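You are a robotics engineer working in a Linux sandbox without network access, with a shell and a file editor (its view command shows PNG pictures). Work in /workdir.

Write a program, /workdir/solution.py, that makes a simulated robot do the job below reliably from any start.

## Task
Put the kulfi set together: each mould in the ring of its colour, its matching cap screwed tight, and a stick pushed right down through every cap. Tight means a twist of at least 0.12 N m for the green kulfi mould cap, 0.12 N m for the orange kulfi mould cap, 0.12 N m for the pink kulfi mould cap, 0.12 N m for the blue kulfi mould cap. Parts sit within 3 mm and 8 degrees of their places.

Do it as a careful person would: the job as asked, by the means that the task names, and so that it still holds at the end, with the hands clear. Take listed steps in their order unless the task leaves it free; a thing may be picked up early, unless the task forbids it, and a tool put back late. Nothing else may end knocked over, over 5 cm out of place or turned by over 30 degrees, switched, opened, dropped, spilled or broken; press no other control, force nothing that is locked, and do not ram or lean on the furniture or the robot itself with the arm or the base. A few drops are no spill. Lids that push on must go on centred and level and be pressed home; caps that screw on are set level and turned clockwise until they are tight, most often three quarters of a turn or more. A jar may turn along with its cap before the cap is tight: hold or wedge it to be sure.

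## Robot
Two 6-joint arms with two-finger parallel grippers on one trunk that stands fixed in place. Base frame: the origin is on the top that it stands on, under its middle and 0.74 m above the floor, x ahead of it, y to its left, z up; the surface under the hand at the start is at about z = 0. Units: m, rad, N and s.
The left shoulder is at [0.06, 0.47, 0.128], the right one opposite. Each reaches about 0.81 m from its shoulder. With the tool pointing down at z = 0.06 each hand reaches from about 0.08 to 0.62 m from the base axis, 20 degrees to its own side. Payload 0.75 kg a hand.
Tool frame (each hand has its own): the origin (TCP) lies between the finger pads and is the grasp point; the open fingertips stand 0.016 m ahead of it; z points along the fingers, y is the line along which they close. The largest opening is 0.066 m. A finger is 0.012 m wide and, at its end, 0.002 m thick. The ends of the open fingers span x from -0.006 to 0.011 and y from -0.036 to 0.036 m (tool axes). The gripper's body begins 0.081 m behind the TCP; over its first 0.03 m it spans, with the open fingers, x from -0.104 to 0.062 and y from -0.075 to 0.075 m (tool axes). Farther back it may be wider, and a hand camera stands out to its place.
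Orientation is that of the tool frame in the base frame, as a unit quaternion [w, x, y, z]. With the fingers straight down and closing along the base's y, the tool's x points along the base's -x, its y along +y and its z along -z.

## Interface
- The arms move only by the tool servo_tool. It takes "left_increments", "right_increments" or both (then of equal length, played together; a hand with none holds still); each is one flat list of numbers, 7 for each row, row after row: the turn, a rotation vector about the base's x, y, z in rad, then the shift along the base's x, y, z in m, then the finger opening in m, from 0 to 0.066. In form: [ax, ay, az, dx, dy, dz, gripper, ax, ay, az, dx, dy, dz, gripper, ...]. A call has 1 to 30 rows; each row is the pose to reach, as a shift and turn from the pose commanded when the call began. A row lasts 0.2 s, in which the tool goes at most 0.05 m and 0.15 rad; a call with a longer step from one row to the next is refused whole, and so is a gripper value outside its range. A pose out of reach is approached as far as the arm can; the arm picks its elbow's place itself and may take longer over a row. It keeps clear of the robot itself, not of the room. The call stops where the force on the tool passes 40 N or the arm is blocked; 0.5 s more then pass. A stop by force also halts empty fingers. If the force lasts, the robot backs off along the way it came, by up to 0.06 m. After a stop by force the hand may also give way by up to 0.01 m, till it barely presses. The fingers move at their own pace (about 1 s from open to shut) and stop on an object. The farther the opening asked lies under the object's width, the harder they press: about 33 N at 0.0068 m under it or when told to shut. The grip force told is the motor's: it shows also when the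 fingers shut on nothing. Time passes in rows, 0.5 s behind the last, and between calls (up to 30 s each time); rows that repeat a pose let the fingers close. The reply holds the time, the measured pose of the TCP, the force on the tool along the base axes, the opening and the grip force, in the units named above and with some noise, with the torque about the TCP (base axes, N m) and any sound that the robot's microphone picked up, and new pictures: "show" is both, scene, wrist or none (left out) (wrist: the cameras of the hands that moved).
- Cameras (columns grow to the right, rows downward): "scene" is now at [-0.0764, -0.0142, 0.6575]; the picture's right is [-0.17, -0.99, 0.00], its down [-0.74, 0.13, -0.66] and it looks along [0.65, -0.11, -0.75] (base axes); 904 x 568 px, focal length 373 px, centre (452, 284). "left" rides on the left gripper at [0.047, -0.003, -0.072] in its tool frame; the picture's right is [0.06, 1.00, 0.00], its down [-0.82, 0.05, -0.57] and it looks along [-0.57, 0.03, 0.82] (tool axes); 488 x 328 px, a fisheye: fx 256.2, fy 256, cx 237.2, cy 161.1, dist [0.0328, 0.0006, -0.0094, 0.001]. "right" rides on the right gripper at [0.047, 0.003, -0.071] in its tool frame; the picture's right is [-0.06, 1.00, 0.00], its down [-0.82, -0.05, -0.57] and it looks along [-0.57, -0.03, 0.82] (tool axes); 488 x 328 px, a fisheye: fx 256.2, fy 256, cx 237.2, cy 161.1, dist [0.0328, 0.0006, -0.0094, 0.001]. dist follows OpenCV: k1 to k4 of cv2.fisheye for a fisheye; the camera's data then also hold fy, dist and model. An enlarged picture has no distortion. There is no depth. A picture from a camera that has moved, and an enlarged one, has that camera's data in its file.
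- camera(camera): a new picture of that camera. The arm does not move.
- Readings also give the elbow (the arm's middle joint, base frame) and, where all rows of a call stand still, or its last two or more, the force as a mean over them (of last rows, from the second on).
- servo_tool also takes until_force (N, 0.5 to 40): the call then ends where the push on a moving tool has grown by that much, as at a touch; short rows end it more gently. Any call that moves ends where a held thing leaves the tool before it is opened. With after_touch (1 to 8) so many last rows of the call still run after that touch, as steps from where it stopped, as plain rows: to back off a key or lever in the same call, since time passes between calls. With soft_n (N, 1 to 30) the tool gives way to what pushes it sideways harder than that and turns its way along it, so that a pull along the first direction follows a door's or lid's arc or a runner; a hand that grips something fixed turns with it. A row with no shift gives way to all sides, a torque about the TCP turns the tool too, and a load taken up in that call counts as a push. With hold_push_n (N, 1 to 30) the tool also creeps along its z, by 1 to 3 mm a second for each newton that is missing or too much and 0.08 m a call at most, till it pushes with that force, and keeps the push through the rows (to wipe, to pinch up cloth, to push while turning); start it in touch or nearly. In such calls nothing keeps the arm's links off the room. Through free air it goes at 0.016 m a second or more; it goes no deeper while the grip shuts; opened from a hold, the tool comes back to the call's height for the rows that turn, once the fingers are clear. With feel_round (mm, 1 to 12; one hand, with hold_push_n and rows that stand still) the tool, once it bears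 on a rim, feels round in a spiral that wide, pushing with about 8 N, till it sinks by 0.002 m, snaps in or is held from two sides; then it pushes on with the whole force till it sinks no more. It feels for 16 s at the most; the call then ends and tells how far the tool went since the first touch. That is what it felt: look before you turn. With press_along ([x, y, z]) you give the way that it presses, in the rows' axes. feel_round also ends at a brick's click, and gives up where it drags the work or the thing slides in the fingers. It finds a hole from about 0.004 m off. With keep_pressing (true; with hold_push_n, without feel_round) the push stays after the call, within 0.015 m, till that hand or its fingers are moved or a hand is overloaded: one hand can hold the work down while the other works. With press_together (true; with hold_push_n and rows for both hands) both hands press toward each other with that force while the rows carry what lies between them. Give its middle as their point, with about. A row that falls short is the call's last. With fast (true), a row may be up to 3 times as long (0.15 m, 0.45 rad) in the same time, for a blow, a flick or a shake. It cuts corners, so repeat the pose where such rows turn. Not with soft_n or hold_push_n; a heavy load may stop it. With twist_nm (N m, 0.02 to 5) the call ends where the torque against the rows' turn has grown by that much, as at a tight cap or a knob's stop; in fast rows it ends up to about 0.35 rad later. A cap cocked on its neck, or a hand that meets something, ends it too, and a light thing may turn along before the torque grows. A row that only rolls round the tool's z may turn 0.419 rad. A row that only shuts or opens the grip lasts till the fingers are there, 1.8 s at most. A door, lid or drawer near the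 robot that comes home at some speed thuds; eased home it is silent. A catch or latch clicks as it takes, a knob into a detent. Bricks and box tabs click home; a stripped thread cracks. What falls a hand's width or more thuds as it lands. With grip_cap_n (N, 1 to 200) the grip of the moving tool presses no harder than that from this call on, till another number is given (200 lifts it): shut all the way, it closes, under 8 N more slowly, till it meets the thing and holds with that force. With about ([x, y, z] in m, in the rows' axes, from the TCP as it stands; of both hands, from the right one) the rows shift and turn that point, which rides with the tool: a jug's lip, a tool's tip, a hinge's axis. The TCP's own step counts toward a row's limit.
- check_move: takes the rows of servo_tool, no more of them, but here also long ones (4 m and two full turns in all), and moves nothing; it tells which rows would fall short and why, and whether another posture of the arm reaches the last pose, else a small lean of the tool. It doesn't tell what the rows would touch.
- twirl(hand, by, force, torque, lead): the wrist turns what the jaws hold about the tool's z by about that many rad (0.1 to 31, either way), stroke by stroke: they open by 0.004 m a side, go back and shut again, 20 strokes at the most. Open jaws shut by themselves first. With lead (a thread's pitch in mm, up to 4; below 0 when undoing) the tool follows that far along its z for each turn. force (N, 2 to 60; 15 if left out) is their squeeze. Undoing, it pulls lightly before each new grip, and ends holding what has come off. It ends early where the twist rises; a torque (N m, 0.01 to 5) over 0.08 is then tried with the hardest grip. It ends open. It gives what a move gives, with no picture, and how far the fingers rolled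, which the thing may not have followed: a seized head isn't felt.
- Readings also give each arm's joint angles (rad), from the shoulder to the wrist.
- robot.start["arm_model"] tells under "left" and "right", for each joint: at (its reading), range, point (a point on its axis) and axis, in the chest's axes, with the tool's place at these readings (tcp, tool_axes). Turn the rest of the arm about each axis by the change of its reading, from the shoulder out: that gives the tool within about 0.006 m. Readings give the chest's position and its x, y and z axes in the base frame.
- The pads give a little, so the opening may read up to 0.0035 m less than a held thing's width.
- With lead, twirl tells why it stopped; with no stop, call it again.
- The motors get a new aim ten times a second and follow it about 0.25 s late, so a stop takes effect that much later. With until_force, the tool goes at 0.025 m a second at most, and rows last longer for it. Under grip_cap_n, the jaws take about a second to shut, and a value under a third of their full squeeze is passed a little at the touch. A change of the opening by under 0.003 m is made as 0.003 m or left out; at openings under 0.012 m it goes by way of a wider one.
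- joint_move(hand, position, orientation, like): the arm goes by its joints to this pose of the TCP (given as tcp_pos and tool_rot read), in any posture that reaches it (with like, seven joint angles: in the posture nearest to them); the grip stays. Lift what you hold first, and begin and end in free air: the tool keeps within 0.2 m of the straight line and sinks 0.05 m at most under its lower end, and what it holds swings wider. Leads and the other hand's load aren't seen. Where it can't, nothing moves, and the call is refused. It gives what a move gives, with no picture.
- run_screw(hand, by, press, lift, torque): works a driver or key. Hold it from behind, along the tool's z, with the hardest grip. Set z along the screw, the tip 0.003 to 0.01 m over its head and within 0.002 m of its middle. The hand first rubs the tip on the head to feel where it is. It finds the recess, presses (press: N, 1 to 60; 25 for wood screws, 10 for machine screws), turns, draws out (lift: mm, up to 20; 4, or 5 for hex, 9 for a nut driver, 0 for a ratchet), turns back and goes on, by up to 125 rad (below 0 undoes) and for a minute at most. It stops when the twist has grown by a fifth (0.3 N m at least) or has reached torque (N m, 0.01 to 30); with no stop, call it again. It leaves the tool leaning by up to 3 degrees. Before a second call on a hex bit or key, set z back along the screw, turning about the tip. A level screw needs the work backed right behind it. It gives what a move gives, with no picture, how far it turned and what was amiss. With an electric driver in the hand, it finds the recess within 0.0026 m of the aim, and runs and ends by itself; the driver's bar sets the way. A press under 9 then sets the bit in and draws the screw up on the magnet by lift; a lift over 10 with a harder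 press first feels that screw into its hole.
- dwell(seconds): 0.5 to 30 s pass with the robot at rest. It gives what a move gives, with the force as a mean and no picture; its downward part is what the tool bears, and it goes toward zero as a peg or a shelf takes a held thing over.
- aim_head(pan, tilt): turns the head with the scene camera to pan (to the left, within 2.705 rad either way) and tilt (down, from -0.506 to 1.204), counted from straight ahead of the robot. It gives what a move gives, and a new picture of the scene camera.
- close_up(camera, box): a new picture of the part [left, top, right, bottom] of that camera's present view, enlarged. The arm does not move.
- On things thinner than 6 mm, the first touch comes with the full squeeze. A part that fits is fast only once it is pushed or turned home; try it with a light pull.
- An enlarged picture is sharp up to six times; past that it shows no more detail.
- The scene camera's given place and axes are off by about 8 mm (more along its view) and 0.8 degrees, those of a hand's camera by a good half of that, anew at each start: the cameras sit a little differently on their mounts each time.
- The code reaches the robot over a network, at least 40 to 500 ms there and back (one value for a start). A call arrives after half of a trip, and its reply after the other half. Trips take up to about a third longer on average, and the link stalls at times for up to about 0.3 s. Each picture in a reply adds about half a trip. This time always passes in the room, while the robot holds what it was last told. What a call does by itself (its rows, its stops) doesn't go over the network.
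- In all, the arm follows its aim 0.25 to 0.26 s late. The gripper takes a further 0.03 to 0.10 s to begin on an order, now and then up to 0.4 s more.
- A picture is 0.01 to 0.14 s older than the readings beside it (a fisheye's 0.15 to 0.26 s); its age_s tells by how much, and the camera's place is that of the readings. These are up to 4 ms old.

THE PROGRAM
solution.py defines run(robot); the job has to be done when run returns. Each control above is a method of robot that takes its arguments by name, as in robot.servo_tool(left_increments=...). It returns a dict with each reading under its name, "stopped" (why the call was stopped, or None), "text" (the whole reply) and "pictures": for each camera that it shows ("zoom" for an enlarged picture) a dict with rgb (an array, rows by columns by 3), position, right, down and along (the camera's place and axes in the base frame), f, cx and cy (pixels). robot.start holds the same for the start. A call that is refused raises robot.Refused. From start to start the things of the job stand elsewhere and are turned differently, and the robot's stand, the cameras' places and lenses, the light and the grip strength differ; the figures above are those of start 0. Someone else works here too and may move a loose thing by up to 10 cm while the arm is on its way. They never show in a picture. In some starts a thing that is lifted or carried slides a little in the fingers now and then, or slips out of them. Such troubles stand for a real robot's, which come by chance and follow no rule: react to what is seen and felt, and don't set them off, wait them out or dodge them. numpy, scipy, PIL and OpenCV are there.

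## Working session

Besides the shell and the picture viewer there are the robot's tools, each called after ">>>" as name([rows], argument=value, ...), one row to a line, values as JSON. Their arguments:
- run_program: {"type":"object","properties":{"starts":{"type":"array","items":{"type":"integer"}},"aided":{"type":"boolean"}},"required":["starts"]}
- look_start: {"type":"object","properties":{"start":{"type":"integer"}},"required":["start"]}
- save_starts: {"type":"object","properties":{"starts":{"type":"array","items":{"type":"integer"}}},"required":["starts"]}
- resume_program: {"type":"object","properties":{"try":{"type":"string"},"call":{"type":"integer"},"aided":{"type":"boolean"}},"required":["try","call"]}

Start 0 reads:
time_s: 0.0
left_tcp_pos: [0.322, 0.32, 0.3173]
left_tool_rot: [-0.006, 0.0, 1.0, 0.003]
left_force: [-0.7, 0.0, -0.7]
left_wrist_torque: [0.02, -0.01, -0.01]
left_finger_gap: 0.0659
left_finger_force: 0.1
left_joint angles: [0.52, -0.141, 0.0, 1.429, 0.0, 1.869, 0.518]
left_elbow: [0.0751, 0.462, 0.433]
right_tcp_pos: [0.3493, -0.0378, 0.2265]
right_tool_rot: [-0.006, -0.004, 1.0, -0.01]
right_force: [-0.5, 0.0, -0.8]
right_wrist_torque: [-0.01, 0.0, 0.0]
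right_finger_gap: 0.0659
right_finger_force: 0.1
right_joint angles: [0.981, 0.77, 0.0, 0.377, 0.0, 2.019, 0.97]
right_elbow: [0.1999, -0.2609, 0.3021]
chest position: [-0.0, 0.0001, 0.1281]
chest axes: [[1.0, 0.0, 0.0], [0.0, 1.0, 0.0], [0.0, 0.0, 1.0]]
head pan, tilt: [-0.169, 0.855]
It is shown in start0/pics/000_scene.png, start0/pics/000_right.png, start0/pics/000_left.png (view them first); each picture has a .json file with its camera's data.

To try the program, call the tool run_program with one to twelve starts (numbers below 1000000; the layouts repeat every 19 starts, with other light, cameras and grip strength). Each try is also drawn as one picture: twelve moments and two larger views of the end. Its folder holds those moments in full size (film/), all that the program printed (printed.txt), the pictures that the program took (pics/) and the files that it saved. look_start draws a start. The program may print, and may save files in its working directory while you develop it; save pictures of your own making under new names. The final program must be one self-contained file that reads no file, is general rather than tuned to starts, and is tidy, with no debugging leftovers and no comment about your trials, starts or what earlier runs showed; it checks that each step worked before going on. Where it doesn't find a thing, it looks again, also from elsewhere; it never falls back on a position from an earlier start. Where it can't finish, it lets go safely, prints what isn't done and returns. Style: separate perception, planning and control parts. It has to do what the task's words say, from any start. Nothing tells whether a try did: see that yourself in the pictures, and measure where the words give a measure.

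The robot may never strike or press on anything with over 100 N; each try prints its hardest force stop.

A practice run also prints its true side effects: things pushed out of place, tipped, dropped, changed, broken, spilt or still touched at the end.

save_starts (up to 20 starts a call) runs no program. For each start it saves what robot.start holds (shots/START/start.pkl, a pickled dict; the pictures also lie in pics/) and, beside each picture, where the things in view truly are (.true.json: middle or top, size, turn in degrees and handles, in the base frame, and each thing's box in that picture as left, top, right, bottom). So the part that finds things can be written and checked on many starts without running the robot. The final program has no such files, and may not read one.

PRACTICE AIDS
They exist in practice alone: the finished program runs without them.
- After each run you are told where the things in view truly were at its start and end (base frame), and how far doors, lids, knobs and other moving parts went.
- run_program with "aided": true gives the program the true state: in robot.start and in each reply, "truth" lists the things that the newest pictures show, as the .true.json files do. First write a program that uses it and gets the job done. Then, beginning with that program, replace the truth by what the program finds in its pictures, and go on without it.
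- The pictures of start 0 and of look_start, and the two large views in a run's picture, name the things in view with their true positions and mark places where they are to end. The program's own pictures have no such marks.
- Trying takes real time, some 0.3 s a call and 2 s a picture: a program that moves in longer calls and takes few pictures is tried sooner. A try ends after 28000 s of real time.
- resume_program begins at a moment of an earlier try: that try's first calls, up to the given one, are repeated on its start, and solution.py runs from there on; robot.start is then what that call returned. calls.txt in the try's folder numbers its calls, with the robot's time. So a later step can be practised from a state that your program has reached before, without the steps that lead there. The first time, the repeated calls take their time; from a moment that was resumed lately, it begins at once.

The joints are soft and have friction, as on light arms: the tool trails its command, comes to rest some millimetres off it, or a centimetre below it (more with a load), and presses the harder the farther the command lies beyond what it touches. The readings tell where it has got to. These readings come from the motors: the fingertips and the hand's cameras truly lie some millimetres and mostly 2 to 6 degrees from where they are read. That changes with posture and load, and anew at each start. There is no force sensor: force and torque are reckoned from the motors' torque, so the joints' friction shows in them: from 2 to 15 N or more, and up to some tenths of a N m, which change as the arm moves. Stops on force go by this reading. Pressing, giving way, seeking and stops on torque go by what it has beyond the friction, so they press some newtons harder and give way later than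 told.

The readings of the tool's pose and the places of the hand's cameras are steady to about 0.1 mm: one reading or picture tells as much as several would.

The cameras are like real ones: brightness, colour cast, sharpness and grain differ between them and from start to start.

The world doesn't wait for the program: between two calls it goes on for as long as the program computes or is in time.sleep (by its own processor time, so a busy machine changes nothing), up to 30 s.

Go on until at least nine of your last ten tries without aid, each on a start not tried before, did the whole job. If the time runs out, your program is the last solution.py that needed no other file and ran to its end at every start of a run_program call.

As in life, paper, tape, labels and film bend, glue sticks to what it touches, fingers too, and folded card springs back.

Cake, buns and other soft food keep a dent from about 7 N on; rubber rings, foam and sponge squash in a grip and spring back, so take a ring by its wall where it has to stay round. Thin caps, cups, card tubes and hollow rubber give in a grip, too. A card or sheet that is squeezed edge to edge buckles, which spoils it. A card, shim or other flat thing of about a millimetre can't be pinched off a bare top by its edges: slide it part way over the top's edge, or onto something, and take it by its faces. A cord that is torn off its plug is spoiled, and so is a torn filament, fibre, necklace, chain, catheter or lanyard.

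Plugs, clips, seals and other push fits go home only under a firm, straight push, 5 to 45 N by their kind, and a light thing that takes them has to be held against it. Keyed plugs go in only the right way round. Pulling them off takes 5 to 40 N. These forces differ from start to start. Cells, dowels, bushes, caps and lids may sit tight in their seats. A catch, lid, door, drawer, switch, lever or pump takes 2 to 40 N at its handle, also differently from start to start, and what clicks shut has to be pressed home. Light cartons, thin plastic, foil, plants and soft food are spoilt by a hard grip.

```bash
cd /workdir; ls -laR . | head -50; cat start0/pics/*.json; nproc; free -g; python3 -V; pip list 2>/dev/null
```

```text
.:
total 16
drwxr-xr-x  4 agent agent 4096 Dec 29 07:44 .
drwxr-xr-x 22 root  root  4096 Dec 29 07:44 ..
drwxr-xr-x  2 agent agent 4096 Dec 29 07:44 pics
drwxr-xr-x  3 agent agent 4096 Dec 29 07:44 start0

./pics:
total 8
drwxr-xr-x 2 agent agent 4096 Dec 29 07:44 .
drwxr-xr-x 4 agent agent 4096 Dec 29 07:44 ..

./start0:
total 12
drwxr-xr-x 3 agent agent 4096 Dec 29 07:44 .
drwxr-xr-x 4 agent agent 4096 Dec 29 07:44 ..
drwxr-xr-x 2 agent agent 4096 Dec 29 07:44 pics

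./start0/pics:
total 1220
drwxr-xr-x 2 agent agent   4096 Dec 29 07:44 .
drwxr-xr-x 3 agent agent   4096 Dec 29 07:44 ..
-rw-r--r-- 1 agent agent    271 Jan  1  1970 000_left.json
-rw-r--r-- 1 agent agent 199130 Jan  1  1970 000_left.png
-rw-r--r-- 1 agent agent    275 Jan  1  1970 000_right.json
-rw-r--r-- 1 agent agent 267241 Jan  1  1970 000_right.png
-rw-r--r-- 1 agent agent    199 Jan  1  1970 000_scene.json
-rw-r--r-- 1 agent agent 755576 Jan  1  1970 000_scene.png
{"position": [0.275, 0.3158, 0.3895], "right": [-0.0596, 0.9982, 0.0087], "down": [0.8239, 0.0443, 0.5651], "along": [0.5637, 0.0409, -0.825], "f": 256.2, "cx": 237.2, "cy": 161.1, "fy": 256.0, "dist": [0.0328, 0.0006, -0.0094, 0.001], "model": "fisheye", "age_s": 0.201}{"position": [0.3034, -0.0346, 0.2979], "right": [0.0495, 0.9986, -0.0186], "down": [0.824, -0.0303, 0.5658], "along": [0.5645, -0.0433, -0.8243], "f": 256.2, "cx": 237.2, "cy": 161.1, "fy": 256.0, "dist": [0.0328, 0.0006, -0.0094, 0.001], "model": "fisheye", "age_s": 0.198}{"position": [-0.0764, -0.0142, 0.6575], "right": [-0.1678, -0.9858, 0.0], "down": [-0.7442, 0.1266, -0.6559], "along": [0.6466, -0.11, -0.7549], "f": 373.4, "cx": 452.0, "cy": 284.0, "age_s": 0.089}2
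               total        used        free      shared  buff/cache   available
Mem:               3           0           3           0           0           3
Swap:              0           0           0
Python 3.13.15
```

View /workdir/start0/pics/000_scene.png

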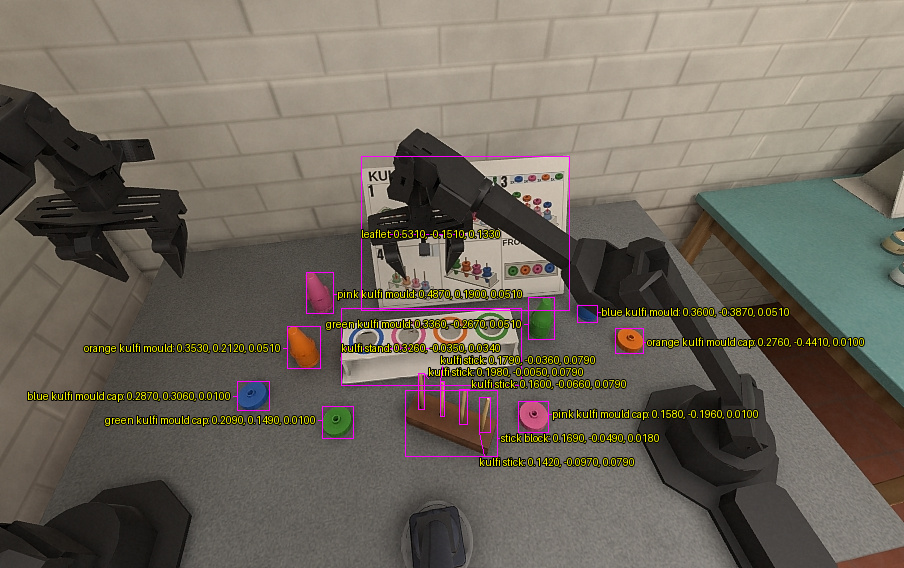

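View /workdir/start0/pics/000_right.png

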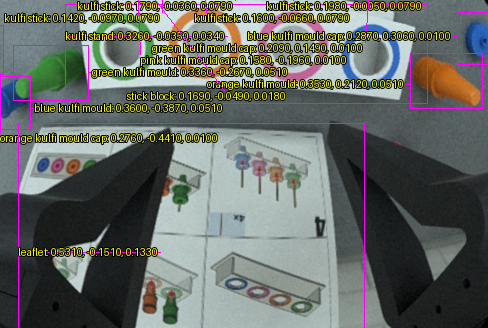

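View /workdir/start0/pics/000_left.png

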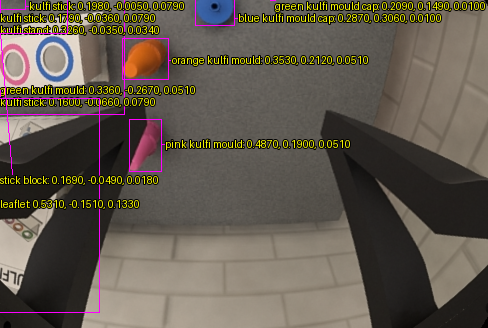

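>>> save_starts(starts=[0,1,2,3,4,5,6,7,8,9,10,11,12,13,14,15,16,17,18])

```text
shots/0: start.pkl, pics/000_scene.true.json, pics/000_right.true.json, pics/000_left.true.json
shots/1: start.pkl, pics/000_scene.true.json, pics/000_right.true.json, pics/000_left.true.json
shots/2: start.pkl, pics/000_scene.true.json, pics/000_right.true.json, pics/000_left.true.json
shots/3: start.pkl, pics/000_scene.true.json, pics/000_right.true.json, pics/000_left.true.json
shots/4: start.pkl, pics/000_scene.true.json, pics/000_right.true.json, pics/000_left.true.json
shots/5: start.pkl, pics/000_scene.true.json, pics/000_right.true.json, pics/000_left.true.json
shots/6: start.pkl, pics/000_scene.true.json, pics/000_right.true.json, pics/000_left.true.json
shots/7: start.pkl, pics/000_scene.true.json, pics/000_right.true.json, pics/000_left.true.json
shots/8: start.pkl, pics/000_scene.true.json, pics/000_right.true.json, pics/000_left.true.json
shots/9: start.pkl, pics/000_scene.true.json, pics/000_right.true.json, pics/000_left.true.json
shots/10: start.pkl, pics/000_scene.true.json, pics/000_right.true.json, pics/000_left.true.json
shots/11: start.pkl, pics/000_scene.true.json, pics/000_right.true.json, pics/000_left.true.json
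shots/12: start.pkl, pics/000_scene.true.json, pics/000_right.true.json, pics/000_left.true.json
shots/13: start.pkl, pics/000_scene.true.json, pics/000_right.true.json, pics/000_left.true.json
shots/14: start.pkl, pics/000_scene.true.json, pics/000_right.true.json, pics/000_left.true.json
shots/15: start.pkl, pics/000_scene.true.json, pics/000_right.true.json, pics/000_left.true.json
shots/16: start.pkl, pics/000_scene.true.json, pics/000_right.true.json, pics/000_left.true.json
shots/17: start.pkl, pics/000_scene.true.json, pics/000_right.true.json, pics/000_left.true.json
shots/18: start.pkl, pics/000_scene.true.json, pics/000_right.true.json, pics/000_left.true.json
```

```bash
cd /workdir; ls -R shots | head -30; cat shots/0/pics/*scene*.true.json; python3 -c "
import pickle,pprint
d=pickle.load(open('shots/0/start.pkl','rb'))
for k,v in d.items():
    if k!='pictures': print(k); pprint.pprint(v)
    else:
        for kk,vv in v.items(): print(kk,{a:(b if a!='rgb' else b.shape) for a,b in vv.items()})
"; python3 -c "
import numpy,scipy,cv2,PIL;print(numpy.__version__,scipy.__version__,cv2.__version__,PIL.__version__)"; python3 -c "import matplotlib"; python3 -c "import mujoco"
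```

```text
shots:
0
1
10
11
12
13
14
15
16
17
18
2
3
4
5
6
7
8
9

shots/0:
pics
start.pkl

shots/0/pics:
000_left.json
000_left.png
000_left.true.json
000_right.json
{"time_s": 0.0, "things": [{"name": "kulfi stand", "centre": [0.326, -0.035, 0.034], "size": [0.35, 0.11, 0.068], "yaw": 87.0, "tilt": 0, "foot_top_z": [0.0, 0.068], "box": [341, 308, 521, 385]}, {"name": "green kulfi mould", "centre": [0.336, -0.267, 0.051], "size": [0.047, 0.045, 0.102], "yaw": -89.0, "tilt": 180, "foot_top_z": [0.0, 0.102], "box": [528, 297, 554, 339]}, {"name": "kulfi stick", "centre": [0.198, -0.005, 0.079], "size": [0.006, 0.006, 0.145], "yaw": -121.0, "tilt": 2, "foot_top_z": [0.006, 0.151], "box": [418, 373, 424, 409]}, {"name": "orange kulfi mould", "centre": [0.353, 0.212, 0.051], "size": [0.047, 0.045, 0.102], "yaw": -120.0, "tilt": 180, "foot_top_z": [0.0, 0.102], "box": [287, 326, 320, 368]}, {"name": "kulfi stick", "centre": [0.179, -0.036, 0.079], "size": [0.006, 0.006, 0.145], "yaw": -121.0, "tilt": 2, "foot_top_z": [0.006, 0.151], "box": [440, 381, 444, 416]}, {"name": "pink kulfi mould", "centre": [0.487, 0.19, 0.051], "size": [0.047, 0.045, 0.102], "yaw": -51.0, "tilt": 180, "foot_top_z": [0.0, 0.102], "box": [306, 272, 333, 313]}, {"name": "kulfi stick", "centre": [0.16, -0.066, 0.079], "size": [0.006, 0.006, 0.145], "yaw": -121.0, "tilt": 2, "foot_top_z": [0.006, 0.151], "box": [459, 389, 467, 424]}, {"name": "blue kulfi mould", "centre": [0.36, -0.387, 0.051], "size": [0.047, 0.045, 0.102], "yaw": -52.0, "tilt": 180, "foot_top_z": [0.0, 0.102], "box": [577, 305, 597, 322]}, {"name": "kulfi stick", "centre": [0.142, -0.097, 0.079], "size": [0.006, 0.006, 0.145], "yaw": -121.0, "tilt": 2, "foot_top_z": [0.006, 0.151], "box": [479, 397, 490, 432]}, {"name": "green kulfi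 mould cap", "centre": [0.209, 0.149, 0.01], "size": [0.052, 0.052, 0.02], "yaw": 156.0, "tilt": 0, "foot_top_z": [0.0, 0.02], "box": [322, 406, 353, 438]}, {"name": "orange kulfi mould cap", "centre": [0.276, -0.441, 0.01], "size": [0.052, 0.052, 0.02], "yaw": 9.0, "tilt": 0, "foot_top_z": [0.0, 0.02], "box": [615, 328, 643, 353]}, {"name": "pink kulfi mould cap", "centre": [0.158, -0.196, 0.01], "size": [0.052, 0.052, 0.02], "yaw": 125.0, "tilt": 0, "foot_top_z": [0.0, 0.02], "box": [518, 401, 548, 432]}, {"name": "blue kulfi mould cap", "centre": [0.287, 0.306, 0.01], "size": [0.052, 0.052, 0.02], "yaw": 172.0, "tilt": 0, "foot_top_z": [0.0, 0.02], "box": [237, 381, 269, 410]}, {"name": "leaflet", "centre": [0.531, -0.151, 0.133], "size": [0.42, 0.193, 0.265], "yaw": -94.0, "tilt": 0, "foot_top_z": [0.0, 0.265], "box": [361, 156, 569, 310]}, {"name": "stick block", "centre": [0.169, -0.049, 0.018], "size": [0.15, 0.05, 0.036], "yaw": -121.0, "tilt": 0, "foot_top_z": [0.0, 0.036], "box": [405, 390, 497, 456]}]}stopped
None
text
('time_s: 0.0\n'
 'left_tcp_pos: [0.322, 0.32, 0.3173]\n'
 'left_tool_rot: [-0.006, 0.0, 1.0, 0.003]\n'
 'left_force: [-0.7, 0.0, -0.7]\n'
 'left_wrist_torque: [0.02, -0.01, -0.01]\n'
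 'left_finger_gap: 0.0659\n'
 'left_finger_force: 0.1\n'
 'left_joint angles: [0.52, -0.141, 0.0, 1.429, 0.0, 1.869, 0.518]\n'
 'left_elbow: [0.0751, 0.462, 0.433]\n'
 'right_tcp_pos: [0.3493, -0.0378, 0.2265]\n'
 'right_tool_rot: [-0.006, -0.004, 1.0, -0.01]\n'
 'right_force: [-0.5, 0.0, -0.8]\n'
 'right_wrist_torque: [-0.01, 0.0, 0.0]\n'
 'right_finger_gap: 0.0659\n'
 'right_finger_force: 0.1\n'
 'right_joint angles: [0.981, 0.77, 0.0, 0.377, 0.0, 2.019, 0.97]\n'
 'right_elbow: [0.1999, -0.2609, 0.3021]\n'
 'chest position: [-0.0, 0.0001, 0.1281]\n'
 'chest axes: [[1.0, 0.0, 0.0], [0.0, 1.0, 0.0], [0.0, 0.0, 1.0]]\n'
 'head pan, tilt: [-0.169, 0.855]')
time_s
0.0
left_tcp_pos
[0.322, 0.32, 0.3173]
left_tool_rot
[-0.006, 0.0, 1.0, 0.003]
left_force
[-0.7, 0.0, -0.7]
left_wrist_torque
[0.02, -0.01, -0.01]
left_finger_gap
0.0659
left_finger_force
0.1
left_joint angles
[0.52, -0.141, 0.0, 1.429, 0.0, 1.869, 0.518]
left_elbow
[0.0751, 0.462, 0.433]
right_tcp_pos
[0.3493, -0.0378, 0.2265]
right_tool_rot
[-0.006, -0.004, 1.0, -0.01]
right_force
[-0.5, 0.0, -0.8]
right_wrist_torque
[-0.01, 0.0, 0.0]
right_finger_gap
0.0659
right_finger_force
0.1
right_joint angles
[0.981, 0.77, 0.0, 0.377, 0.0, 2.019, 0.97]
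right_elbow
[0.1999, -0.2609, 0.3021]
chest position
[-0.0, 0.0001, 0.1281]
chest axes
[[1.0, 0.0, 0.0], [0.0, 1.0, 0.0], [0.0, 0.0, 1.0]]
head pan, tilt
[-0.169, 0.855]
scene {'position': array([-0.0764, -0.0142,  0.6575]), 'right': array([-0.1678, -0.9858,  0.    ]), 'down': array([-0.7442,  0.1266, -0.6559]), 'along': array([ 0.6466, -0.11  , -0.7549]), 'f': 373.4, 'cx': 452.0, 'cy': 284.0, 'age_s': 0.089, 'rgb': (568, 904, 3)}
right {'position': array([ 0.3034, -0.0346,  0.2979]), 'right': array([ 0.0495,  0.9986, -0.0186]), 'down': array([ 0.824 , -0.0303,  0.5658]), 'along': array([ 0.5645, -0.0433, -0.8243]), 'f': 256.2, 'cx': 237.2, 'cy': 161.1, 'fy': 256.0, 'dist': array([ 0.0328,  0.0006, -0.0094,  0.001 ]), 'model': 'fisheye', 'age_s': 0.198, 'rgb': (328, 488, 3)}
left {'position': array([0.275 , 0.3158, 0.3895]), 'right': array([-0.0596,  0.9982,  0.0087]), 'down': array([0.8239, 0.0443, 0.5651]), 'along': array([ 0.5637,  0.0409, -0.825 ]), 'f': 256.2, 'cx': 237.2, 'cy': 161.1, 'fy': 256.0, 'dist': array([ 0.0328,  0.0006, -0.0094,  0.001 ]), 'model': 'fisheye', 'age_s': 0.201, 'rgb': (328, 488, 3)}
arm_model
{'left': {'at': [0.52028, -0.14102, 0.0, 1.4289, 0.00017, 1.86942, 0.51854],
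          'axis': [[0.0, 0.0, -1.0],
                   [0.4971, 0.8677, 0.0],
                   [0.0, 0.0, 0.0],
                   [0.4971, 0.8677, 0.0],
                   [-0.8332, 0.4773, -0.2791],
                   [0.4971, 0.8677, -0.0001],
                   [0.0137, -0.0077, 0.9999]],
          'point': [[0.06, 0.47, -0.048],
                    [0.06, 0.47, 0.0],
                    [0.06, 0.47, 0.0],
                    [0.0746, 0.4616, 0.3054],
                    [0.2412, 0.3662, 0.3612],
                    [0.3245, 0.3185, 0.3892],
                    [0.3231, 0.3193, 0.2844]],
          'range': [[-3.05433, 3.05433],
                    [-1.81514, 1.22173],
                    [0.0, 0.0],
                    [0.03491, 3.10669],
                    [-3.05433, 3.05433],
                    [-1.8326, 2.19911],
                    [-3.05433, 3.05433]],
          'slides': [False, False, False, False, False, False, False],
          'tcp': [0.3219, 0.32, 0.1894],
          'tool_axes': [[-0.9999, 0.0008, 0.0129],
                        [0.0009, 1.0, 0.0077],
                        [-0.0129, 0.0077, -0.9999]]},
 'right': {'at': [0.98088, 0.76882, 0.0, 0.37612, 0.00052, 2.01935, 0.97075],
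           'axis': [[0.0, 0.0, 1.0],
                    [-0.8309, 0.5564, 0.0],
                    [0.0, 0.0, 0.0],
                    [-0.8309, 0.5564, 0.0],
                    [0.5067, 0.7568, 0.413],
                    [-0.8311, 0.5562, 0.0004],
                    [-0.013, -0.0187, -0.9997]],
           'point': [[0.06, -0.47, -0.048],
                     [0.06, -0.47, 0.0],
                     [0.06, -0.47, 0.0],
                     [0.1999, -0.2611, 0.1742],
                     [0.3012, -0.1098, 0.2569],
                     [0.3519, -0.0341, 0.2982],
                     [0.3505, -0.036, 0.1934]],
           'range': [[-3.05433, 3.05433],
                     [-1.81514, 1.22173],
                     [0.0, 0.0],
                     [0.03491, 3.10669],
                     [-3.05433, 3.05433],
                     [-1.8326, 2.19911],
                     [-3.05433, 3.05433]],
           'slides': [False, False, False, False, False, False, False],
           'tcp': [0.3493, -0.0378, 0.0985],
           'tool_axes': [[-0.9999, -0.0094, 0.0124],
                         [-0.0096, 0.9998, -0.0186],
                         [-0.0123, -0.0187, -0.9998]]}}
2.3.5 1.16.1 4.12.0 12.3.0Traceback (most recent call last):
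  File "<string>", line 1, in <module>
    import matplotlib
ModuleNotFoundError: No module named 'matplotlib'
```

```bash
cd /workdir; python3 -c "import mujoco; print(mujoco.__version__)"; python3 - <<'E'
import json,pickle
for s in range(19):
    d=pickle.load(open(f'shots/{s}/start.pkl','rb'))
    T={}
    for c in ['scene','left','right']:
        for t in json.load(open(f'shots/{s}/pics/000_{c}.true.json'))['things']:
            T[(t['name'],tuple(t['centre']))]=t
    print('---',s,'L',d['left_tcp_pos'],'R',d['right_tcp_pos'],d['head pan, tilt'],d['pictures']['scene']['position'],d['pictures']['scene']['f'])
    for k,t in sorted(T.items()):
        print('  ',t['name'],t['centre'],t['size'],t['yaw'],t['tilt'])
E
```

```text
3.10.0
--- 0 L [0.322, 0.32, 0.3173] R [0.3493, -0.0378, 0.2265] [-0.169, 0.855] [-0.0764 -0.0142  0.6575] 373.4
   blue kulfi mould [0.36, -0.387, 0.051] [0.047, 0.045, 0.102] -52.0 180
   blue kulfi mould cap [0.287, 0.306, 0.01] [0.052, 0.052, 0.02] 172.0 0
   green kulfi mould [0.336, -0.267, 0.051] [0.047, 0.045, 0.102] -89.0 180
   green kulfi mould cap [0.209, 0.149, 0.01] [0.052, 0.052, 0.02] 156.0 0
   kulfi stand [0.326, -0.035, 0.034] [0.35, 0.11, 0.068] 87.0 0
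   kulfi stick [0.142, -0.097, 0.079] [0.006, 0.006, 0.145] -121.0 2
   kulfi stick [0.16, -0.066, 0.079] [0.006, 0.006, 0.145] -121.0 2
   kulfi stick [0.179, -0.036, 0.079] [0.006, 0.006, 0.145] -121.0 2
   kulfi stick [0.198, -0.005, 0.079] [0.006, 0.006, 0.145] -121.0 2
   leaflet [0.531, -0.151, 0.133] [0.42, 0.193, 0.265] -94.0 0
   orange kulfi mould [0.353, 0.212, 0.051] [0.047, 0.045, 0.102] -120.0 180
   orange kulfi mould cap [0.276, -0.441, 0.01] [0.052, 0.052, 0.02] 9.0 0
   pink kulfi mould [0.487, 0.19, 0.051] [0.047, 0.045, 0.102] -51.0 180
   pink kulfi mould cap [0.158, -0.196, 0.01] [0.052, 0.052, 0.02] 125.0 0
   stick block [0.169, -0.049, 0.018] [0.15, 0.05, 0.036] -121.0 0
--- 1 L [0.3248, 0.3465, 0.2978] R [0.287, -0.0027, 0.2266] [0.234, 1.185] [-0.1006  0.0142  0.6334] 398.0
   blue kulfi mould [0.372, -0.311, 0.051] [0.047, 0.045, 0.102] -74.0 180
   blue kulfi mould cap [0.062, 0.281, 0.01] [0.052, 0.052, 0.02] -84.0 0
   green kulfi mould [0.282, -0.242, 0.051] [0.047, 0.045, 0.102] -106.0 180
   green kulfi mould cap [0.151, 0.219, 0.01] [0.052, 0.052, 0.02] -91.0 0
   kulfi stand [0.311, 0.002, 0.034] [0.35, 0.11, 0.068] 73.0 0
   kulfi stick [0.135, -0.134, 0.079] [0.006, 0.006, 0.145] -101.0 2
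   kulfi stick [0.142, -0.099, 0.079] [0.006, 0.006, 0.145] -101.0 2
   kulfi stick [0.149, -0.064, 0.079] [0.006, 0.006, 0.145] -101.0 2
   kulfi stick [0.155, -0.028, 0.079] [0.006, 0.006, 0.145] -101.0 2
   leaflet [0.542, 0.007, 0.133] [0.42, 0.193, 0.265] -93.0 0
   orange kulfi mould [0.372, 0.257, 0.051] [0.047, 0.045, 0.102] -76.0 180
   orange kulfi mould cap [0.291, -0.324, 0.01] [0.052, 0.052, 0.02] 137.0 0
   pink kulfi mould [0.283, 0.345, 0.051] [0.047, 0.045, 0.102] -94.0 180
   pink kulfi mould cap [0.091, -0.206, 0.01] [0.052, 0.052, 0.02] 165.0 0
   stick block [0.144, -0.079, 0.018] [0.15, 0.05, 0.036] -101.0 0
--- 2 L [0.3784, 0.397, 0.2596] R [0.395, -0.4695, 0.2023] [0.157, 0.915] [-0.0798  0.0126  0.6527] 429.0
   blue kulfi mould [0.53, -0.324, 0.051] [0.047, 0.045, 0.102] -72.0 180
   blue kulfi mould cap [0.261, 0.352, 0.01] [0.052, 0.052, 0.02] -168.0 0
   green kulfi mould [0.426, -0.244, 0.051] [0.047, 0.045, 0.102] -86.0 180
   green kulfi mould cap [0.348, 0.299, 0.01] [0.052, 0.052, 0.02] -104.0 0
   kulfi stand [0.371, -0.021, 0.034] [0.35, 0.11, 0.068] -96.0 0
   kulfi stick [0.182, -0.022, 0.079] [0.006, 0.006, 0.145] -111.0 2
   kulfi stick [0.195, 0.012, 0.079] [0.006, 0.006, 0.145] -111.0 2
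   kulfi stick [0.208, 0.046, 0.079] [0.006, 0.006, 0.145] -111.0 2
   kulfi stick [0.22, 0.079, 0.079] [0.006, 0.006, 0.145] -111.0 2
   orange kulfi mould [0.458, 0.256, 0.051] [0.047, 0.045, 0.102] -107.0 180
   orange kulfi mould cap [0.233, -0.311, 0.01] [0.052, 0.052, 0.02] -48.0 0
   pink kulfi mould [0.428, 0.377, 0.051] [0.047, 0.045, 0.102] -113.0 180
   pink kulfi mould cap [0.338, -0.331, 0.01] [0.052, 0.052, 0.02] -16.0 0
--- 3 L [0.2764, 0.2223, 0.2963] R [0.2867, -0.0074, 0.2254] [-0.131, 0.908] [-0.0792 -0.0106  0.6532] 429.1
   blue kulfi mould [0.31, -0.379, 0.051] [0.047, 0.045, 0.102] -99.0 180
   blue kulfi mould cap [0.255, 0.385, 0.01] [0.052, 0.052, 0.02] -164.0 0
   green kulfi mould [0.517, -0.301, 0.051] [0.047, 0.045, 0.102] -84.0 180
   green kulfi mould cap [0.177, 0.106, 0.01] [0.052, 0.052, 0.02] -76.0 0
   kulfi stand [0.371, -0.03, 0.034] [0.35, 0.11, 0.068] -96.0 0
   kulfi stick [0.228, -0.13, 0.079] [0.006, 0.006, 0.145] -102.0 2
   kulfi stick [0.236, -0.095, 0.079] [0.006, 0.006, 0.145] -102.0 2
   kulfi stick [0.243, -0.06, 0.079] [0.006, 0.006, 0.145] -102.0 2
   kulfi stick [0.251, -0.025, 0.079] [0.006, 0.006, 0.145] -102.0 2
   leaflet [0.598, -0.026, 0.133] [0.42, 0.193, 0.265] -90.0 0
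   orange kulfi mould [0.422, 0.201, 0.051] [0.047, 0.045, 0.102] -107.0 180
   orange kulfi mould cap [0.208, -0.374, 0.01] [0.052, 0.052, 0.02] -18.0 0
   pink kulfi mould [0.467, 0.291, 0.051] [0.047, 0.045, 0.102] -122.0 180
   pink kulfi mould cap [0.318, -0.304, 0.01] [0.052, 0.052, 0.02] 170.0 0
   stick block [0.238, -0.075, 0.018] [0.15, 0.05, 0.036] -102.0 0
--- 4 L [0.3498, 0.229, 0.2512] R [0.2862, -0.026, 0.2253] [-0.161, 1.023] [-0.0872 -0.0118  0.6443] 451.0
   blue kulfi mould [0.405, -0.342, 0.051] [0.047, 0.045, 0.102] -116.0 180
   blue kulfi mould cap [0.265, 0.339, 0.01] [0.052, 0.052, 0.02] 111.0 0
   green kulfi mould [0.483, -0.316, 0.051] [0.047, 0.045, 0.102] -87.0 180
   green kulfi mould cap [0.15, 0.154, 0.01] [0.052, 0.052, 0.02] 162.0 0
   kulfi stand [0.392, -0.071, 0.034] [0.35, 0.11, 0.068] -74.0 0
   kulfi stick [0.184, 0.02, 0.079] [0.006, 0.006, 0.145] -74.0 2
   kulfi stick [0.194, -0.015, 0.079] [0.006, 0.006, 0.145] -74.0 2
   kulfi stick [0.204, -0.049, 0.079] [0.006, 0.006, 0.145] -74.0 2
   kulfi stick [0.214, -0.084, 0.079] [0.006, 0.006, 0.145] -74.0 2
   leaflet [0.648, 0.018, 0.133] [0.42, 0.193, 0.265] -85.0 0
   orange kulfi mould [0.37, 0.183, 0.051] [0.047, 0.045, 0.102] -112.0 180
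   orange kulfi mould cap [0.336, -0.488, 0.01] [0.052, 0.052, 0.02] -67.0 0
   pink kulfi mould [0.441, 0.325, 0.051] [0.047, 0.045, 0.102] -109.0 180
   pink kulfi mould cap [0.236, -0.379, 0.01] [0.052, 0.052, 0.02] 59.0 0
   stick block [0.196, -0.031, 0.018] [0.15, 0.05, 0.036] -74.0 0
--- 5 L [0.2795, 0.4087, 0.3006] R [0.3946, -0.4697, 0.202] [-0.096, 1.201] [-0.1005 -0.0057  0.6324] 342.2
   blue kulfi mould [0.396, -0.329, 0.051] [0.047, 0.045, 0.102] -85.0 180
   blue kulfi mould cap [0.243, 0.266, 0.01] [0.052, 0.052, 0.02] 8.0 0
   green kulfi mould [0.337, -0.23, 0.051] [0.047, 0.045, 0.102] -69.0 180
   green kulfi mould cap [0.101, 0.217, 0.01] [0.052, 0.052, 0.02] -108.0 0
   kulfi stand [0.296, 0.008, 0.034] [0.35, 0.11, 0.068] -98.0 0
   kulfi stick [0.168, 0.107, 0.079] [0.006, 0.006, 0.145] -86.0 2
   kulfi stick [0.171, 0.072, 0.079] [0.006, 0.006, 0.145] -86.0 2
   kulfi stick [0.173, 0.036, 0.079] [0.006, 0.006, 0.145] -86.0 2
   kulfi stick [0.176, 0.0, 0.079] [0.006, 0.006, 0.145] -86.0 2
   orange kulfi mould [0.355, 0.271, 0.051] [0.047, 0.045, 0.102] -89.0 180
   orange kulfi mould cap [0.282, -0.386, 0.01] [0.052, 0.052, 0.02] -142.0 0
   pink kulfi mould [0.302, 0.364, 0.051] [0.047, 0.045, 0.102] -88.0 180
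   pink kulfi mould cap [0.172, -0.257, 0.01] [0.052, 0.052, 0.02] 9.0 0
--- 6 L [0.3256, 0.1378, 0.2664] R [0.3299, -0.122, 0.2276] [-0.18, 1.026] [-0.0878 -0.0131  0.6439] 463.3
   blue kulfi mould [0.351, -0.473, 0.051] [0.047, 0.045, 0.102] -63.0 180
   blue kulfi mould cap [0.261, 0.174, 0.01] [0.052, 0.052, 0.02] -139.0 0
   green kulfi mould [0.354, -0.351, 0.051] [0.047, 0.045, 0.102] -78.0 180
   green kulfi mould cap [0.171, 0.115, 0.01] [0.052, 0.052, 0.02] -134.0 0
   kulfi stand [0.38, -0.125, 0.034] [0.35, 0.11, 0.068] 66.0 0
   kulfi stick [0.176, -0.138, 0.079] [0.006, 0.006, 0.145] -93.0 2
   kulfi stick [0.178, -0.102, 0.079] [0.006, 0.006, 0.145] -93.0 2
   kulfi stick [0.179, -0.067, 0.079] [0.006, 0.006, 0.145] -93.0 2
   kulfi stick [0.181, -0.031, 0.079] [0.006, 0.006, 0.145] -93.0 2
   leaflet [0.614, -0.1, 0.133] [0.42, 0.193, 0.265] -90.0 0
   orange kulfi mould [0.377, 0.158, 0.051] [0.047, 0.045, 0.102] -64.0 180
   orange kulfi mould cap [0.197, -0.454, 0.01] [0.052, 0.052, 0.02] -11.0 0
   pink kulfi mould [0.406, 0.25, 0.051] [0.047, 0.045, 0.102] -111.0 180
   pink kulfi mould cap [0.126, -0.221, 0.01] [0.052, 0.052, 0.02] 178.0 0
   stick block [0.177, -0.083, 0.018] [0.15, 0.05, 0.036] -93.0 0
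--- 7 L [0.3253, 0.264, 0.2925] R [0.3505, -0.0394, 0.2225] [-0.225, 0.937] [-0.0823 -0.0178  0.6509] 341.3
   blue kulfi mould [0.543, -0.329, 0.051] [0.047, 0.045, 0.102] -52.0 180
   blue kulfi mould cap [0.251, 0.343, 0.01] [0.052, 0.052, 0.02] 7.0 0
   green kulfi mould [0.428, -0.276, 0.051] [0.047, 0.045, 0.102] -106.0 180
   green kulfi mould cap [0.373, 0.206, 0.01] [0.052, 0.052, 0.02] 4.0 0
   kulfi stand [0.349, -0.055, 0.034] [0.35, 0.11, 0.068] -91.0 0
   kulfi stick [0.216, -0.045, 0.079] [0.006, 0.006, 0.145] -84.0 2
   kulfi stick [0.22, -0.081, 0.079] [0.006, 0.006, 0.145] -84.0 2
   kulfi stick [0.223, -0.117, 0.079] [0.006, 0.006, 0.145] -84.0 2
   kulfi stick [0.227, -0.152, 0.079] [0.006, 0.006, 0.145] -84.0 2
   leaflet [0.599, -0.051, 0.133] [0.42, 0.193, 0.265] -88.0 0
   orange kulfi mould [0.461, 0.208, 0.051] [0.047, 0.045, 0.102] -76.0 180
   orange kulfi mould cap [0.305, -0.401, 0.01] [0.052, 0.052, 0.02] 157.0 0
   pink kulfi mould [0.428, 0.334, 0.051] [0.047, 0.045, 0.102] -90.0 180
   pink kulfi mould cap [0.2, -0.266, 0.01] [0.052, 0.052, 0.02] 55.0 0
   stick block [0.219, -0.097, 0.018] [0.15, 0.05, 0.036] -84.0 0
--- 8 L [0.3115, 0.1674, 0.2288] R [0.2855, -0.0324, 0.2623] [-0.215, 0.974] [-0.0846 -0.0165  0.648 ] 426.1
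   blue kulfi mould [0.387, -0.432, 0.051] [0.047, 0.045, 0.102] -93.0 180
   blue kulfi mould cap [0.152, 0.275, 0.01] [0.052, 0.052, 0.02] 175.0 0
   green kulfi mould [0.332, -0.343, 0.051] [0.047, 0.045, 0.102] -67.0 180
   green kulfi mould cap [0.178, 0.117, 0.01] [0.052, 0.052, 0.02] 172.0 0
   kulfi stand [0.429, -0.084, 0.034] [0.35, 0.11, 0.068] -108.0 0
   kulfi stick [0.21, -0.08, 0.079] [0.006, 0.006, 0.145] -117.0 2
   kulfi stick [0.227, -0.048, 0.079] [0.006, 0.006, 0.145] -117.0 2
   kulfi stick [0.243, -0.016, 0.079] [0.006, 0.006, 0.145] -117.0 2
   kulfi stick [0.26, 0.016, 0.079] [0.006, 0.006, 0.145] -117.0 2
   leaflet [0.657, -0.099, 0.133] [0.42, 0.193, 0.265] -90.0 0
   orange kulfi mould [0.376, 0.159, 0.051] [0.047, 0.045, 0.102] -101.0 180
   orange kulfi mould cap [0.294, -0.442, 0.01] [0.052, 0.052, 0.02] 59.0 0
   pink kulfi mould [0.427, 0.244, 0.051] [0.047, 0.045, 0.102] -59.0 180
   pink kulfi mould cap [0.213, -0.17, 0.01] [0.052, 0.052, 0.02] 139.0 0
   stick block [0.234, -0.03, 0.018] [0.15, 0.05, 0.036] -117.0 0
--- 9 L [0.3306, 0.1241, 0.2273] R [0.3395, -0.0931, 0.2525] [-0.293, 0.949] [-0.0845 -0.0228  0.6499] 422.6
   blue kulfi mould [0.4, -0.41, 0.051] [0.047, 0.045, 0.102] -97.0 180
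   blue kulfi mould cap [0.312, 0.212, 0.01] [0.052, 0.052, 0.02] -107.0 0
   green kulfi mould [0.326, -0.342, 0.051] [0.047, 0.045, 0.102] -80.0 180
   green kulfi mould cap [0.152, 0.148, 0.01] [0.052, 0.052, 0.02] -155.0 0
   kulfi stand [0.344, -0.114, 0.034] [0.35, 0.11, 0.068] -97.0 0
   kulfi stick [0.216, -0.256, 0.079] [0.006, 0.006, 0.145] -92.0 2
   kulfi stick [0.217, -0.22, 0.079] [0.006, 0.006, 0.145] -92.0 2
   kulfi stick [0.218, -0.184, 0.079] [0.006, 0.006, 0.145] -92.0 2
   kulfi stick [0.219, -0.148, 0.079] [0.006, 0.006, 0.145] -92.0 2
   leaflet [0.573, -0.233, 0.133] [0.42, 0.193, 0.265] -98.0 0
   orange kulfi mould [0.411, 0.158, 0.051] [0.047, 0.045, 0.102] -113.0 180
   orange kulfi mould cap [0.314, -0.47, 0.01] [0.052, 0.052, 0.02] 28.0 0
   pink kulfi mould [0.386, 0.284, 0.051] [0.047, 0.045, 0.102] -102.0 180
   pink kulfi mould cap [0.084, -0.23, 0.01] [0.052, 0.052, 0.02] -87.0 0
   stick block [0.215, -0.2, 0.018] [0.15, 0.05, 0.036] -91.0 0
--- 10 L [0.3654, 0.2022, 0.2274] R [0.3382, -0.0987, 0.261] [-0.192, 0.983] [-0.0849 -0.0146  0.6472] 385.9
   blue kulfi mould [0.408, -0.389, 0.051] [0.047, 0.045, 0.102] -78.0 180
   blue kulfi mould cap [0.14, 0.254, 0.01] [0.052, 0.052, 0.02] -16.0 0
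   green kulfi mould [0.432, -0.286, 0.051] [0.047, 0.045, 0.102] -57.0 180
   green kulfi mould cap [0.169, 0.135, 0.01] [0.052, 0.052, 0.02] 94.0 0
   kulfi stand [0.295, -0.119, 0.034] [0.35, 0.11, 0.068] -89.0 0
   kulfi stick [0.186, -0.138, 0.079] [0.006, 0.006, 0.145] -92.0 2
   kulfi stick [0.187, -0.102, 0.079] [0.006, 0.006, 0.145] -92.0 2
   kulfi stick [0.188, -0.066, 0.079] [0.006, 0.006, 0.145] -92.0 2
   kulfi stick [0.19, -0.03, 0.079] [0.006, 0.006, 0.145] -92.0 2
   leaflet [0.6, 0.004, 0.133] [0.42, 0.193, 0.265] -92.0 0
   orange kulfi mould [0.403, 0.158, 0.051] [0.047, 0.045, 0.102] -115.0 180
   orange kulfi mould cap [0.21, -0.46, 0.01] [0.052, 0.052, 0.02] 178.0 0
   pink kulfi mould [0.358, 0.272, 0.051] [0.047, 0.045, 0.102] -81.0 180
   pink kulfi mould cap [0.171, -0.304, 0.01] [0.052, 0.052, 0.02] -154.0 0
   stick block [0.186, -0.082, 0.018] [0.15, 0.05, 0.036] -92.0 0
--- 11 L [0.3031, 0.1833, 0.2962] R [0.3349, -0.1065, 0.2267] [-0.028, 1.037] [-0.0874 -0.002   0.6432] 447.7
   blue kulfi mould [0.384, -0.444, 0.051] [0.047, 0.045, 0.102] -51.0 180
   blue kulfi mould cap [0.23, 0.318, 0.01] [0.052, 0.052, 0.02] -52.0 0
   green kulfi mould [0.379, -0.336, 0.051] [0.047, 0.045, 0.102] -90.0 180
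   green kulfi mould cap [0.268, 0.12, 0.01] [0.052, 0.052, 0.02] -92.0 0
   kulfi stand [0.346, -0.108, 0.034] [0.35, 0.11, 0.068] -99.0 0
   kulfi stick [0.155, -0.129, 0.079] [0.006, 0.006, 0.145] -94.0 2
   kulfi stick [0.158, -0.093, 0.079] [0.006, 0.006, 0.145] -94.0 2
   kulfi stick [0.16, -0.057, 0.079] [0.006, 0.006, 0.145] -94.0 2
   kulfi stick [0.162, -0.021, 0.079] [0.006, 0.006, 0.145] -94.0 2
   leaflet [0.567, -0.138, 0.133] [0.42, 0.193, 0.265] -92.0 0
   orange kulfi mould [0.428, 0.138, 0.051] [0.047, 0.045, 0.102] -59.0 180
   orange kulfi mould cap [0.253, -0.452, 0.01] [0.052, 0.052, 0.02] 101.0 0
   pink kulfi mould [0.389, 0.214, 0.051] [0.047, 0.045, 0.102] -101.0 180
   pink kulfi mould cap [0.208, -0.324, 0.01] [0.052, 0.052, 0.02] 136.0 0
   stick block [0.157, -0.073, 0.018] [0.15, 0.05, 0.036] -94.0 0
--- 12 L [0.2789, 0.313, 0.3585] R [0.3947, -0.4693, 0.202] [-0.031, 1.021] [-0.0862 -0.0023  0.6444] 394.3
   blue kulfi mould [0.419, -0.282, 0.051] [0.047, 0.045, 0.102] -99.0 180
   blue kulfi mould cap [0.128, 0.202, 0.01] [0.052, 0.052, 0.02] -69.0 0
   green kulfi mould [0.309, -0.265, 0.051] [0.047, 0.045, 0.102] -78.0 180
   green kulfi mould cap [0.031, 0.158, 0.01] [0.052, 0.052, 0.02] -46.0 0
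   kulfi stand [0.25, 0.0, 0.034] [0.35, 0.11, 0.068] -90.0 0
   kulfi stick [0.11, -0.044, 0.079] [0.006, 0.006, 0.145] -96.0 2
   kulfi stick [0.114, -0.008, 0.079] [0.006, 0.006, 0.145] -96.0 2
   kulfi stick [0.117, 0.027, 0.079] [0.006, 0.006, 0.145] -96.0 2
   kulfi stick [0.121, 0.063, 0.079] [0.006, 0.006, 0.145] -96.0 2
   orange kulfi mould [0.331, 0.263, 0.051] [0.047, 0.045, 0.102] -117.0 180
   orange kulfi mould cap [0.218, -0.352, 0.01] [0.052, 0.052, 0.02] 170.0 0
   pink kulfi mould [0.276, 0.388, 0.051] [0.047, 0.045, 0.102] -85.0 180
   pink kulfi mould cap [0.15, -0.227, 0.01] [0.052, 0.052, 0.02] -155.0 0
--- 13 L [0.2841, 0.2114, 0.3192] R [0.2872, -0.0124, 0.2254] [-0.14, 0.991] [-0.0848 -0.0105  0.6466] 460.5
   blue kulfi mould [0.463, -0.375, 0.051] [0.047, 0.045, 0.102] -74.0 180
   blue kulfi mould cap [0.231, 0.277, 0.01] [0.052, 0.052, 0.02] 22.0 0
   green kulfi mould [0.347, -0.289, 0.051] [0.047, 0.045, 0.102] -89.0 180
   green kulfi mould cap [0.125, 0.165, 0.01] [0.052, 0.052, 0.02] -68.0 0
   kulfi stand [0.339, -0.061, 0.034] [0.35, 0.11, 0.068] -76.0 0
   kulfi stick [0.152, -0.097, 0.079] [0.006, 0.006, 0.145] -103.0 2
   kulfi stick [0.16, -0.062, 0.079] [0.006, 0.006, 0.145] -103.0 2
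   kulfi stick [0.168, -0.027, 0.079] [0.006, 0.006, 0.145] -103.0 2
   kulfi stick [0.176, 0.008, 0.079] [0.006, 0.006, 0.145] -103.0 2
   leaflet [0.58, -0.057, 0.133] [0.42, 0.193, 0.265] -86.0 0
   orange kulfi mould [0.408, 0.168, 0.051] [0.047, 0.045, 0.102] -73.0 180
   orange kulfi mould cap [0.312, -0.526, 0.01] [0.052, 0.052, 0.02] 158.0 0
   pink kulfi mould [0.412, 0.305, 0.051] [0.047, 0.045, 0.102] -62.0 180
   pink kulfi mould cap [0.118, -0.264, 0.01] [0.052, 0.052, 0.02] -115.0 0
   stick block [0.162, -0.042, 0.018] [0.15, 0.05, 0.036] -103.0 0
--- 14 L [0.3838, 0.2547, 0.2288] R [0.3437, -0.0757, 0.2564] [-0.157, 1.079] [-0.0913 -0.0108  0.6403] 410.7
   blue kulfi mould [0.431, -0.444, 0.051] [0.047, 0.045, 0.102] -74.0 180
   blue kulfi mould cap [0.236, 0.276, 0.01] [0.052, 0.052, 0.02] 30.0 0
   green kulfi mould [0.44, -0.34, 0.051] [0.047, 0.045, 0.102] -123.0 180
   green kulfi mould cap [0.214, 0.14, 0.01] [0.052, 0.052, 0.02] 64.0 0
   kulfi stand [0.386, -0.109, 0.034] [0.35, 0.11, 0.068] -98.0 0
   kulfi stick [0.201, 0.024, 0.079] [0.006, 0.006, 0.145] -78.0 2
   kulfi stick [0.208, -0.011, 0.079] [0.006, 0.006, 0.145] -78.0 2
   kulfi stick [0.216, -0.046, 0.079] [0.006, 0.006, 0.145] -78.0 2
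   kulfi stick [0.223, -0.082, 0.079] [0.006, 0.006, 0.145] -78.0 2
   leaflet [0.61, -0.085, 0.133] [0.42, 0.193, 0.265] -90.0 0
   orange kulfi mould [0.302, 0.123, 0.051] [0.047, 0.045, 0.102] -104.0 180
   orange kulfi mould cap [0.314, -0.493, 0.01] [0.052, 0.052, 0.02] -131.0 0
   pink kulfi mould [0.312, 0.255, 0.051] [0.047, 0.045, 0.102] -94.0 180
   pink kulfi mould cap [0.162, -0.239, 0.01] [0.052, 0.052, 0.02] 4.0 0
   stick block [0.21, -0.027, 0.018] [0.15, 0.05, 0.036] -78.0 0
--- 15 L [0.3056, 0.1779, 0.2705] R [0.3174, -0.1509, 0.227] [-0.216, 1.042] [-0.0894 -0.0154  0.6429] 360.0
   blue kulfi mould [0.327, -0.348, 0.051] [0.047, 0.045, 0.102] -109.0 180
   blue kulfi mould cap [0.117, 0.24, 0.01] [0.052, 0.052, 0.02] 100.0 0
   green kulfi mould [0.423, -0.292, 0.051] [0.047, 0.045, 0.102] -89.0 180
   green kulfi mould cap [0.148, 0.017, 0.01] [0.052, 0.052, 0.02] 54.0 0
   kulfi stand [0.297, -0.092, 0.034] [0.35, 0.11, 0.068] -90.0 0
   kulfi stick [0.127, -0.21, 0.079] [0.006, 0.006, 0.145] -95.0 2
   kulfi stick [0.13, -0.174, 0.079] [0.006, 0.006, 0.145] -95.0 2
   kulfi stick [0.133, -0.138, 0.079] [0.006, 0.006, 0.145] -95.0 2
   kulfi stick [0.136, -0.102, 0.079] [0.006, 0.006, 0.145] -95.0 2
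   leaflet [0.479, -0.025, 0.133] [0.42, 0.193, 0.265] -88.0 0
   orange kulfi mould [0.33, 0.162, 0.051] [0.047, 0.045, 0.102] -68.0 180
   orange kulfi mould cap [0.239, -0.52, 0.01] [0.052, 0.052, 0.02] -104.0 0
   pink kulfi mould [0.387, 0.243, 0.051] [0.047, 0.045, 0.102] -109.0 180
   pink kulfi mould cap [0.149, -0.348, 0.01] [0.052, 0.052, 0.02] -106.0 0
   stick block [0.129, -0.154, 0.018] [0.15, 0.05, 0.036] -95.0 0
--- 16 L [0.405, 0.2935, 0.228] R [0.3369, -0.1, 0.2268] [0.086, 0.888] [-0.0775  0.007   0.6549] 389.6
   blue kulfi mould [0.457, -0.382, 0.051] [0.047, 0.045, 0.102] -93.0 180
   blue kulfi mould cap [0.18, 0.255, 0.01] [0.052, 0.052, 0.02] -16.0 0
   green kulfi mould [0.382, -0.298, 0.051] [0.047, 0.045, 0.102] -103.0 180
   green kulfi mould cap [0.235, 0.159, 0.01] [0.052, 0.052, 0.02] 74.0 0
   kulfi stand [0.362, -0.053, 0.034] [0.35, 0.11, 0.068] -93.0 0
   kulfi stick [0.201, -0.16, 0.079] [0.006, 0.006, 0.145] -108.0 2
   kulfi stick [0.212, -0.126, 0.079] [0.006, 0.006, 0.145] -108.0 2
   kulfi stick [0.224, -0.092, 0.079] [0.006, 0.006, 0.145] -108.0 2
   kulfi stick [0.235, -0.057, 0.079] [0.006, 0.006, 0.145] -108.0 2
   leaflet [0.579, -0.101, 0.133] [0.42, 0.193, 0.265] -81.0 0
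   orange kulfi mould [0.495, 0.184, 0.051] [0.047, 0.045, 0.102] -111.0 180
   orange kulfi mould cap [0.389, -0.457, 0.01] [0.052, 0.052, 0.02] -103.0 0
   pink kulfi mould [0.433, 0.33, 0.051] [0.047, 0.045, 0.102] -64.0 180
   pink kulfi mould cap [0.159, -0.36, 0.01] [0.052, 0.052, 0.02] -116.0 0
   stick block [0.217, -0.106, 0.018] [0.15, 0.05, 0.036] -108.0 0
--- 17 L [0.433, 0.3838, 0.2275] R [0.3485, -0.0483, 0.2257] [-0.037, 0.85] [-0.0749 -0.0032  0.6581] 354.4
   blue kulfi mould [0.443, -0.381, 0.051] [0.047, 0.045, 0.102] -54.0 180
   blue kulfi mould cap [0.313, 0.292, 0.01] [0.052, 0.052, 0.02] -15.0 0
   green kulfi mould [0.395, -0.29, 0.051] [0.047, 0.045, 0.102] -121.0 180
   green kulfi mould cap [0.245, 0.212, 0.01] [0.052, 0.052, 0.02] -104.0 0
   kulfi stand [0.377, -0.054, 0.034] [0.35, 0.11, 0.068] -100.0 0
   kulfi stick [0.223, -0.136, 0.079] [0.006, 0.006, 0.145] -92.0 2
   kulfi stick [0.224, -0.1, 0.079] [0.006, 0.006, 0.145] -92.0 2
   kulfi stick [0.225, -0.064, 0.079] [0.006, 0.006, 0.145] -92.0 2
   kulfi stick [0.226, -0.028, 0.079] [0.006, 0.006, 0.145] -92.0 2
   leaflet [0.625, -0.102, 0.133] [0.42, 0.193, 0.265] -80.0 0
   orange kulfi mould [0.451, 0.215, 0.051] [0.047, 0.045, 0.102] -122.0 180
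   orange kulfi mould cap [0.183, -0.374, 0.01] [0.052, 0.052, 0.02] -136.0 0
   pink kulfi mould [0.419, 0.295, 0.051] [0.047, 0.045, 0.102] -103.0 180
   pink kulfi mould cap [0.232, -0.209, 0.01] [0.052, 0.052, 0.02] -46.0 0
   stick block [0.223, -0.08, 0.018] [0.15, 0.05, 0.036] -92.0 0
--- 18 L [0.3187, 0.2719, 0.2893] R [0.344, -0.072, 0.2255] [-0.005, 1.07] [-8.990e-02 -4.000e-04  6.409e-01] 467.6
   blue kulfi mould [0.441, -0.385, 0.051] [0.047, 0.045, 0.102] -123.0 180
   blue kulfi mould cap [0.175, 0.264, 0.01] [0.052, 0.052, 0.02] -17.0 0
   green kulfi mould [0.323, -0.296, 0.051] [0.047, 0.045, 0.102] -115.0 180
   green kulfi mould cap [0.102, 0.095, 0.01] [0.052, 0.052, 0.02] 93.0 0
   kulfi stand [0.276, -0.062, 0.034] [0.35, 0.11, 0.068] -93.0 0
   kulfi stick [0.128, -0.098, 0.079] [0.006, 0.006, 0.145] -107.0 2
   kulfi stick [0.139, -0.064, 0.079] [0.006, 0.006, 0.145] -107.0 2
   kulfi stick [0.149, -0.029, 0.079] [0.006, 0.006, 0.145] -107.0 2
   kulfi stick [0.159, 0.005, 0.079] [0.006, 0.006, 0.145] -107.0 2
   leaflet [0.553, -0.016, 0.133] [0.42, 0.193, 0.265] -91.0 0
   orange kulfi mould [0.339, 0.172, 0.051] [0.047, 0.045, 0.102] -111.0 180
   orange kulfi mould cap [0.244, -0.305, 0.01] [0.052, 0.052, 0.02] 103.0 0
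   pink kulfi mould [0.36, 0.301, 0.051] [0.047, 0.045, 0.102] -97.0 180
   pink kulfi mould cap [0.138, -0.19, 0.01] [0.052, 0.052, 0.02] -8.0 0
   stick block [0.142, -0.044, 0.018] [0.15, 0.05, 0.036] -107.0 0
```

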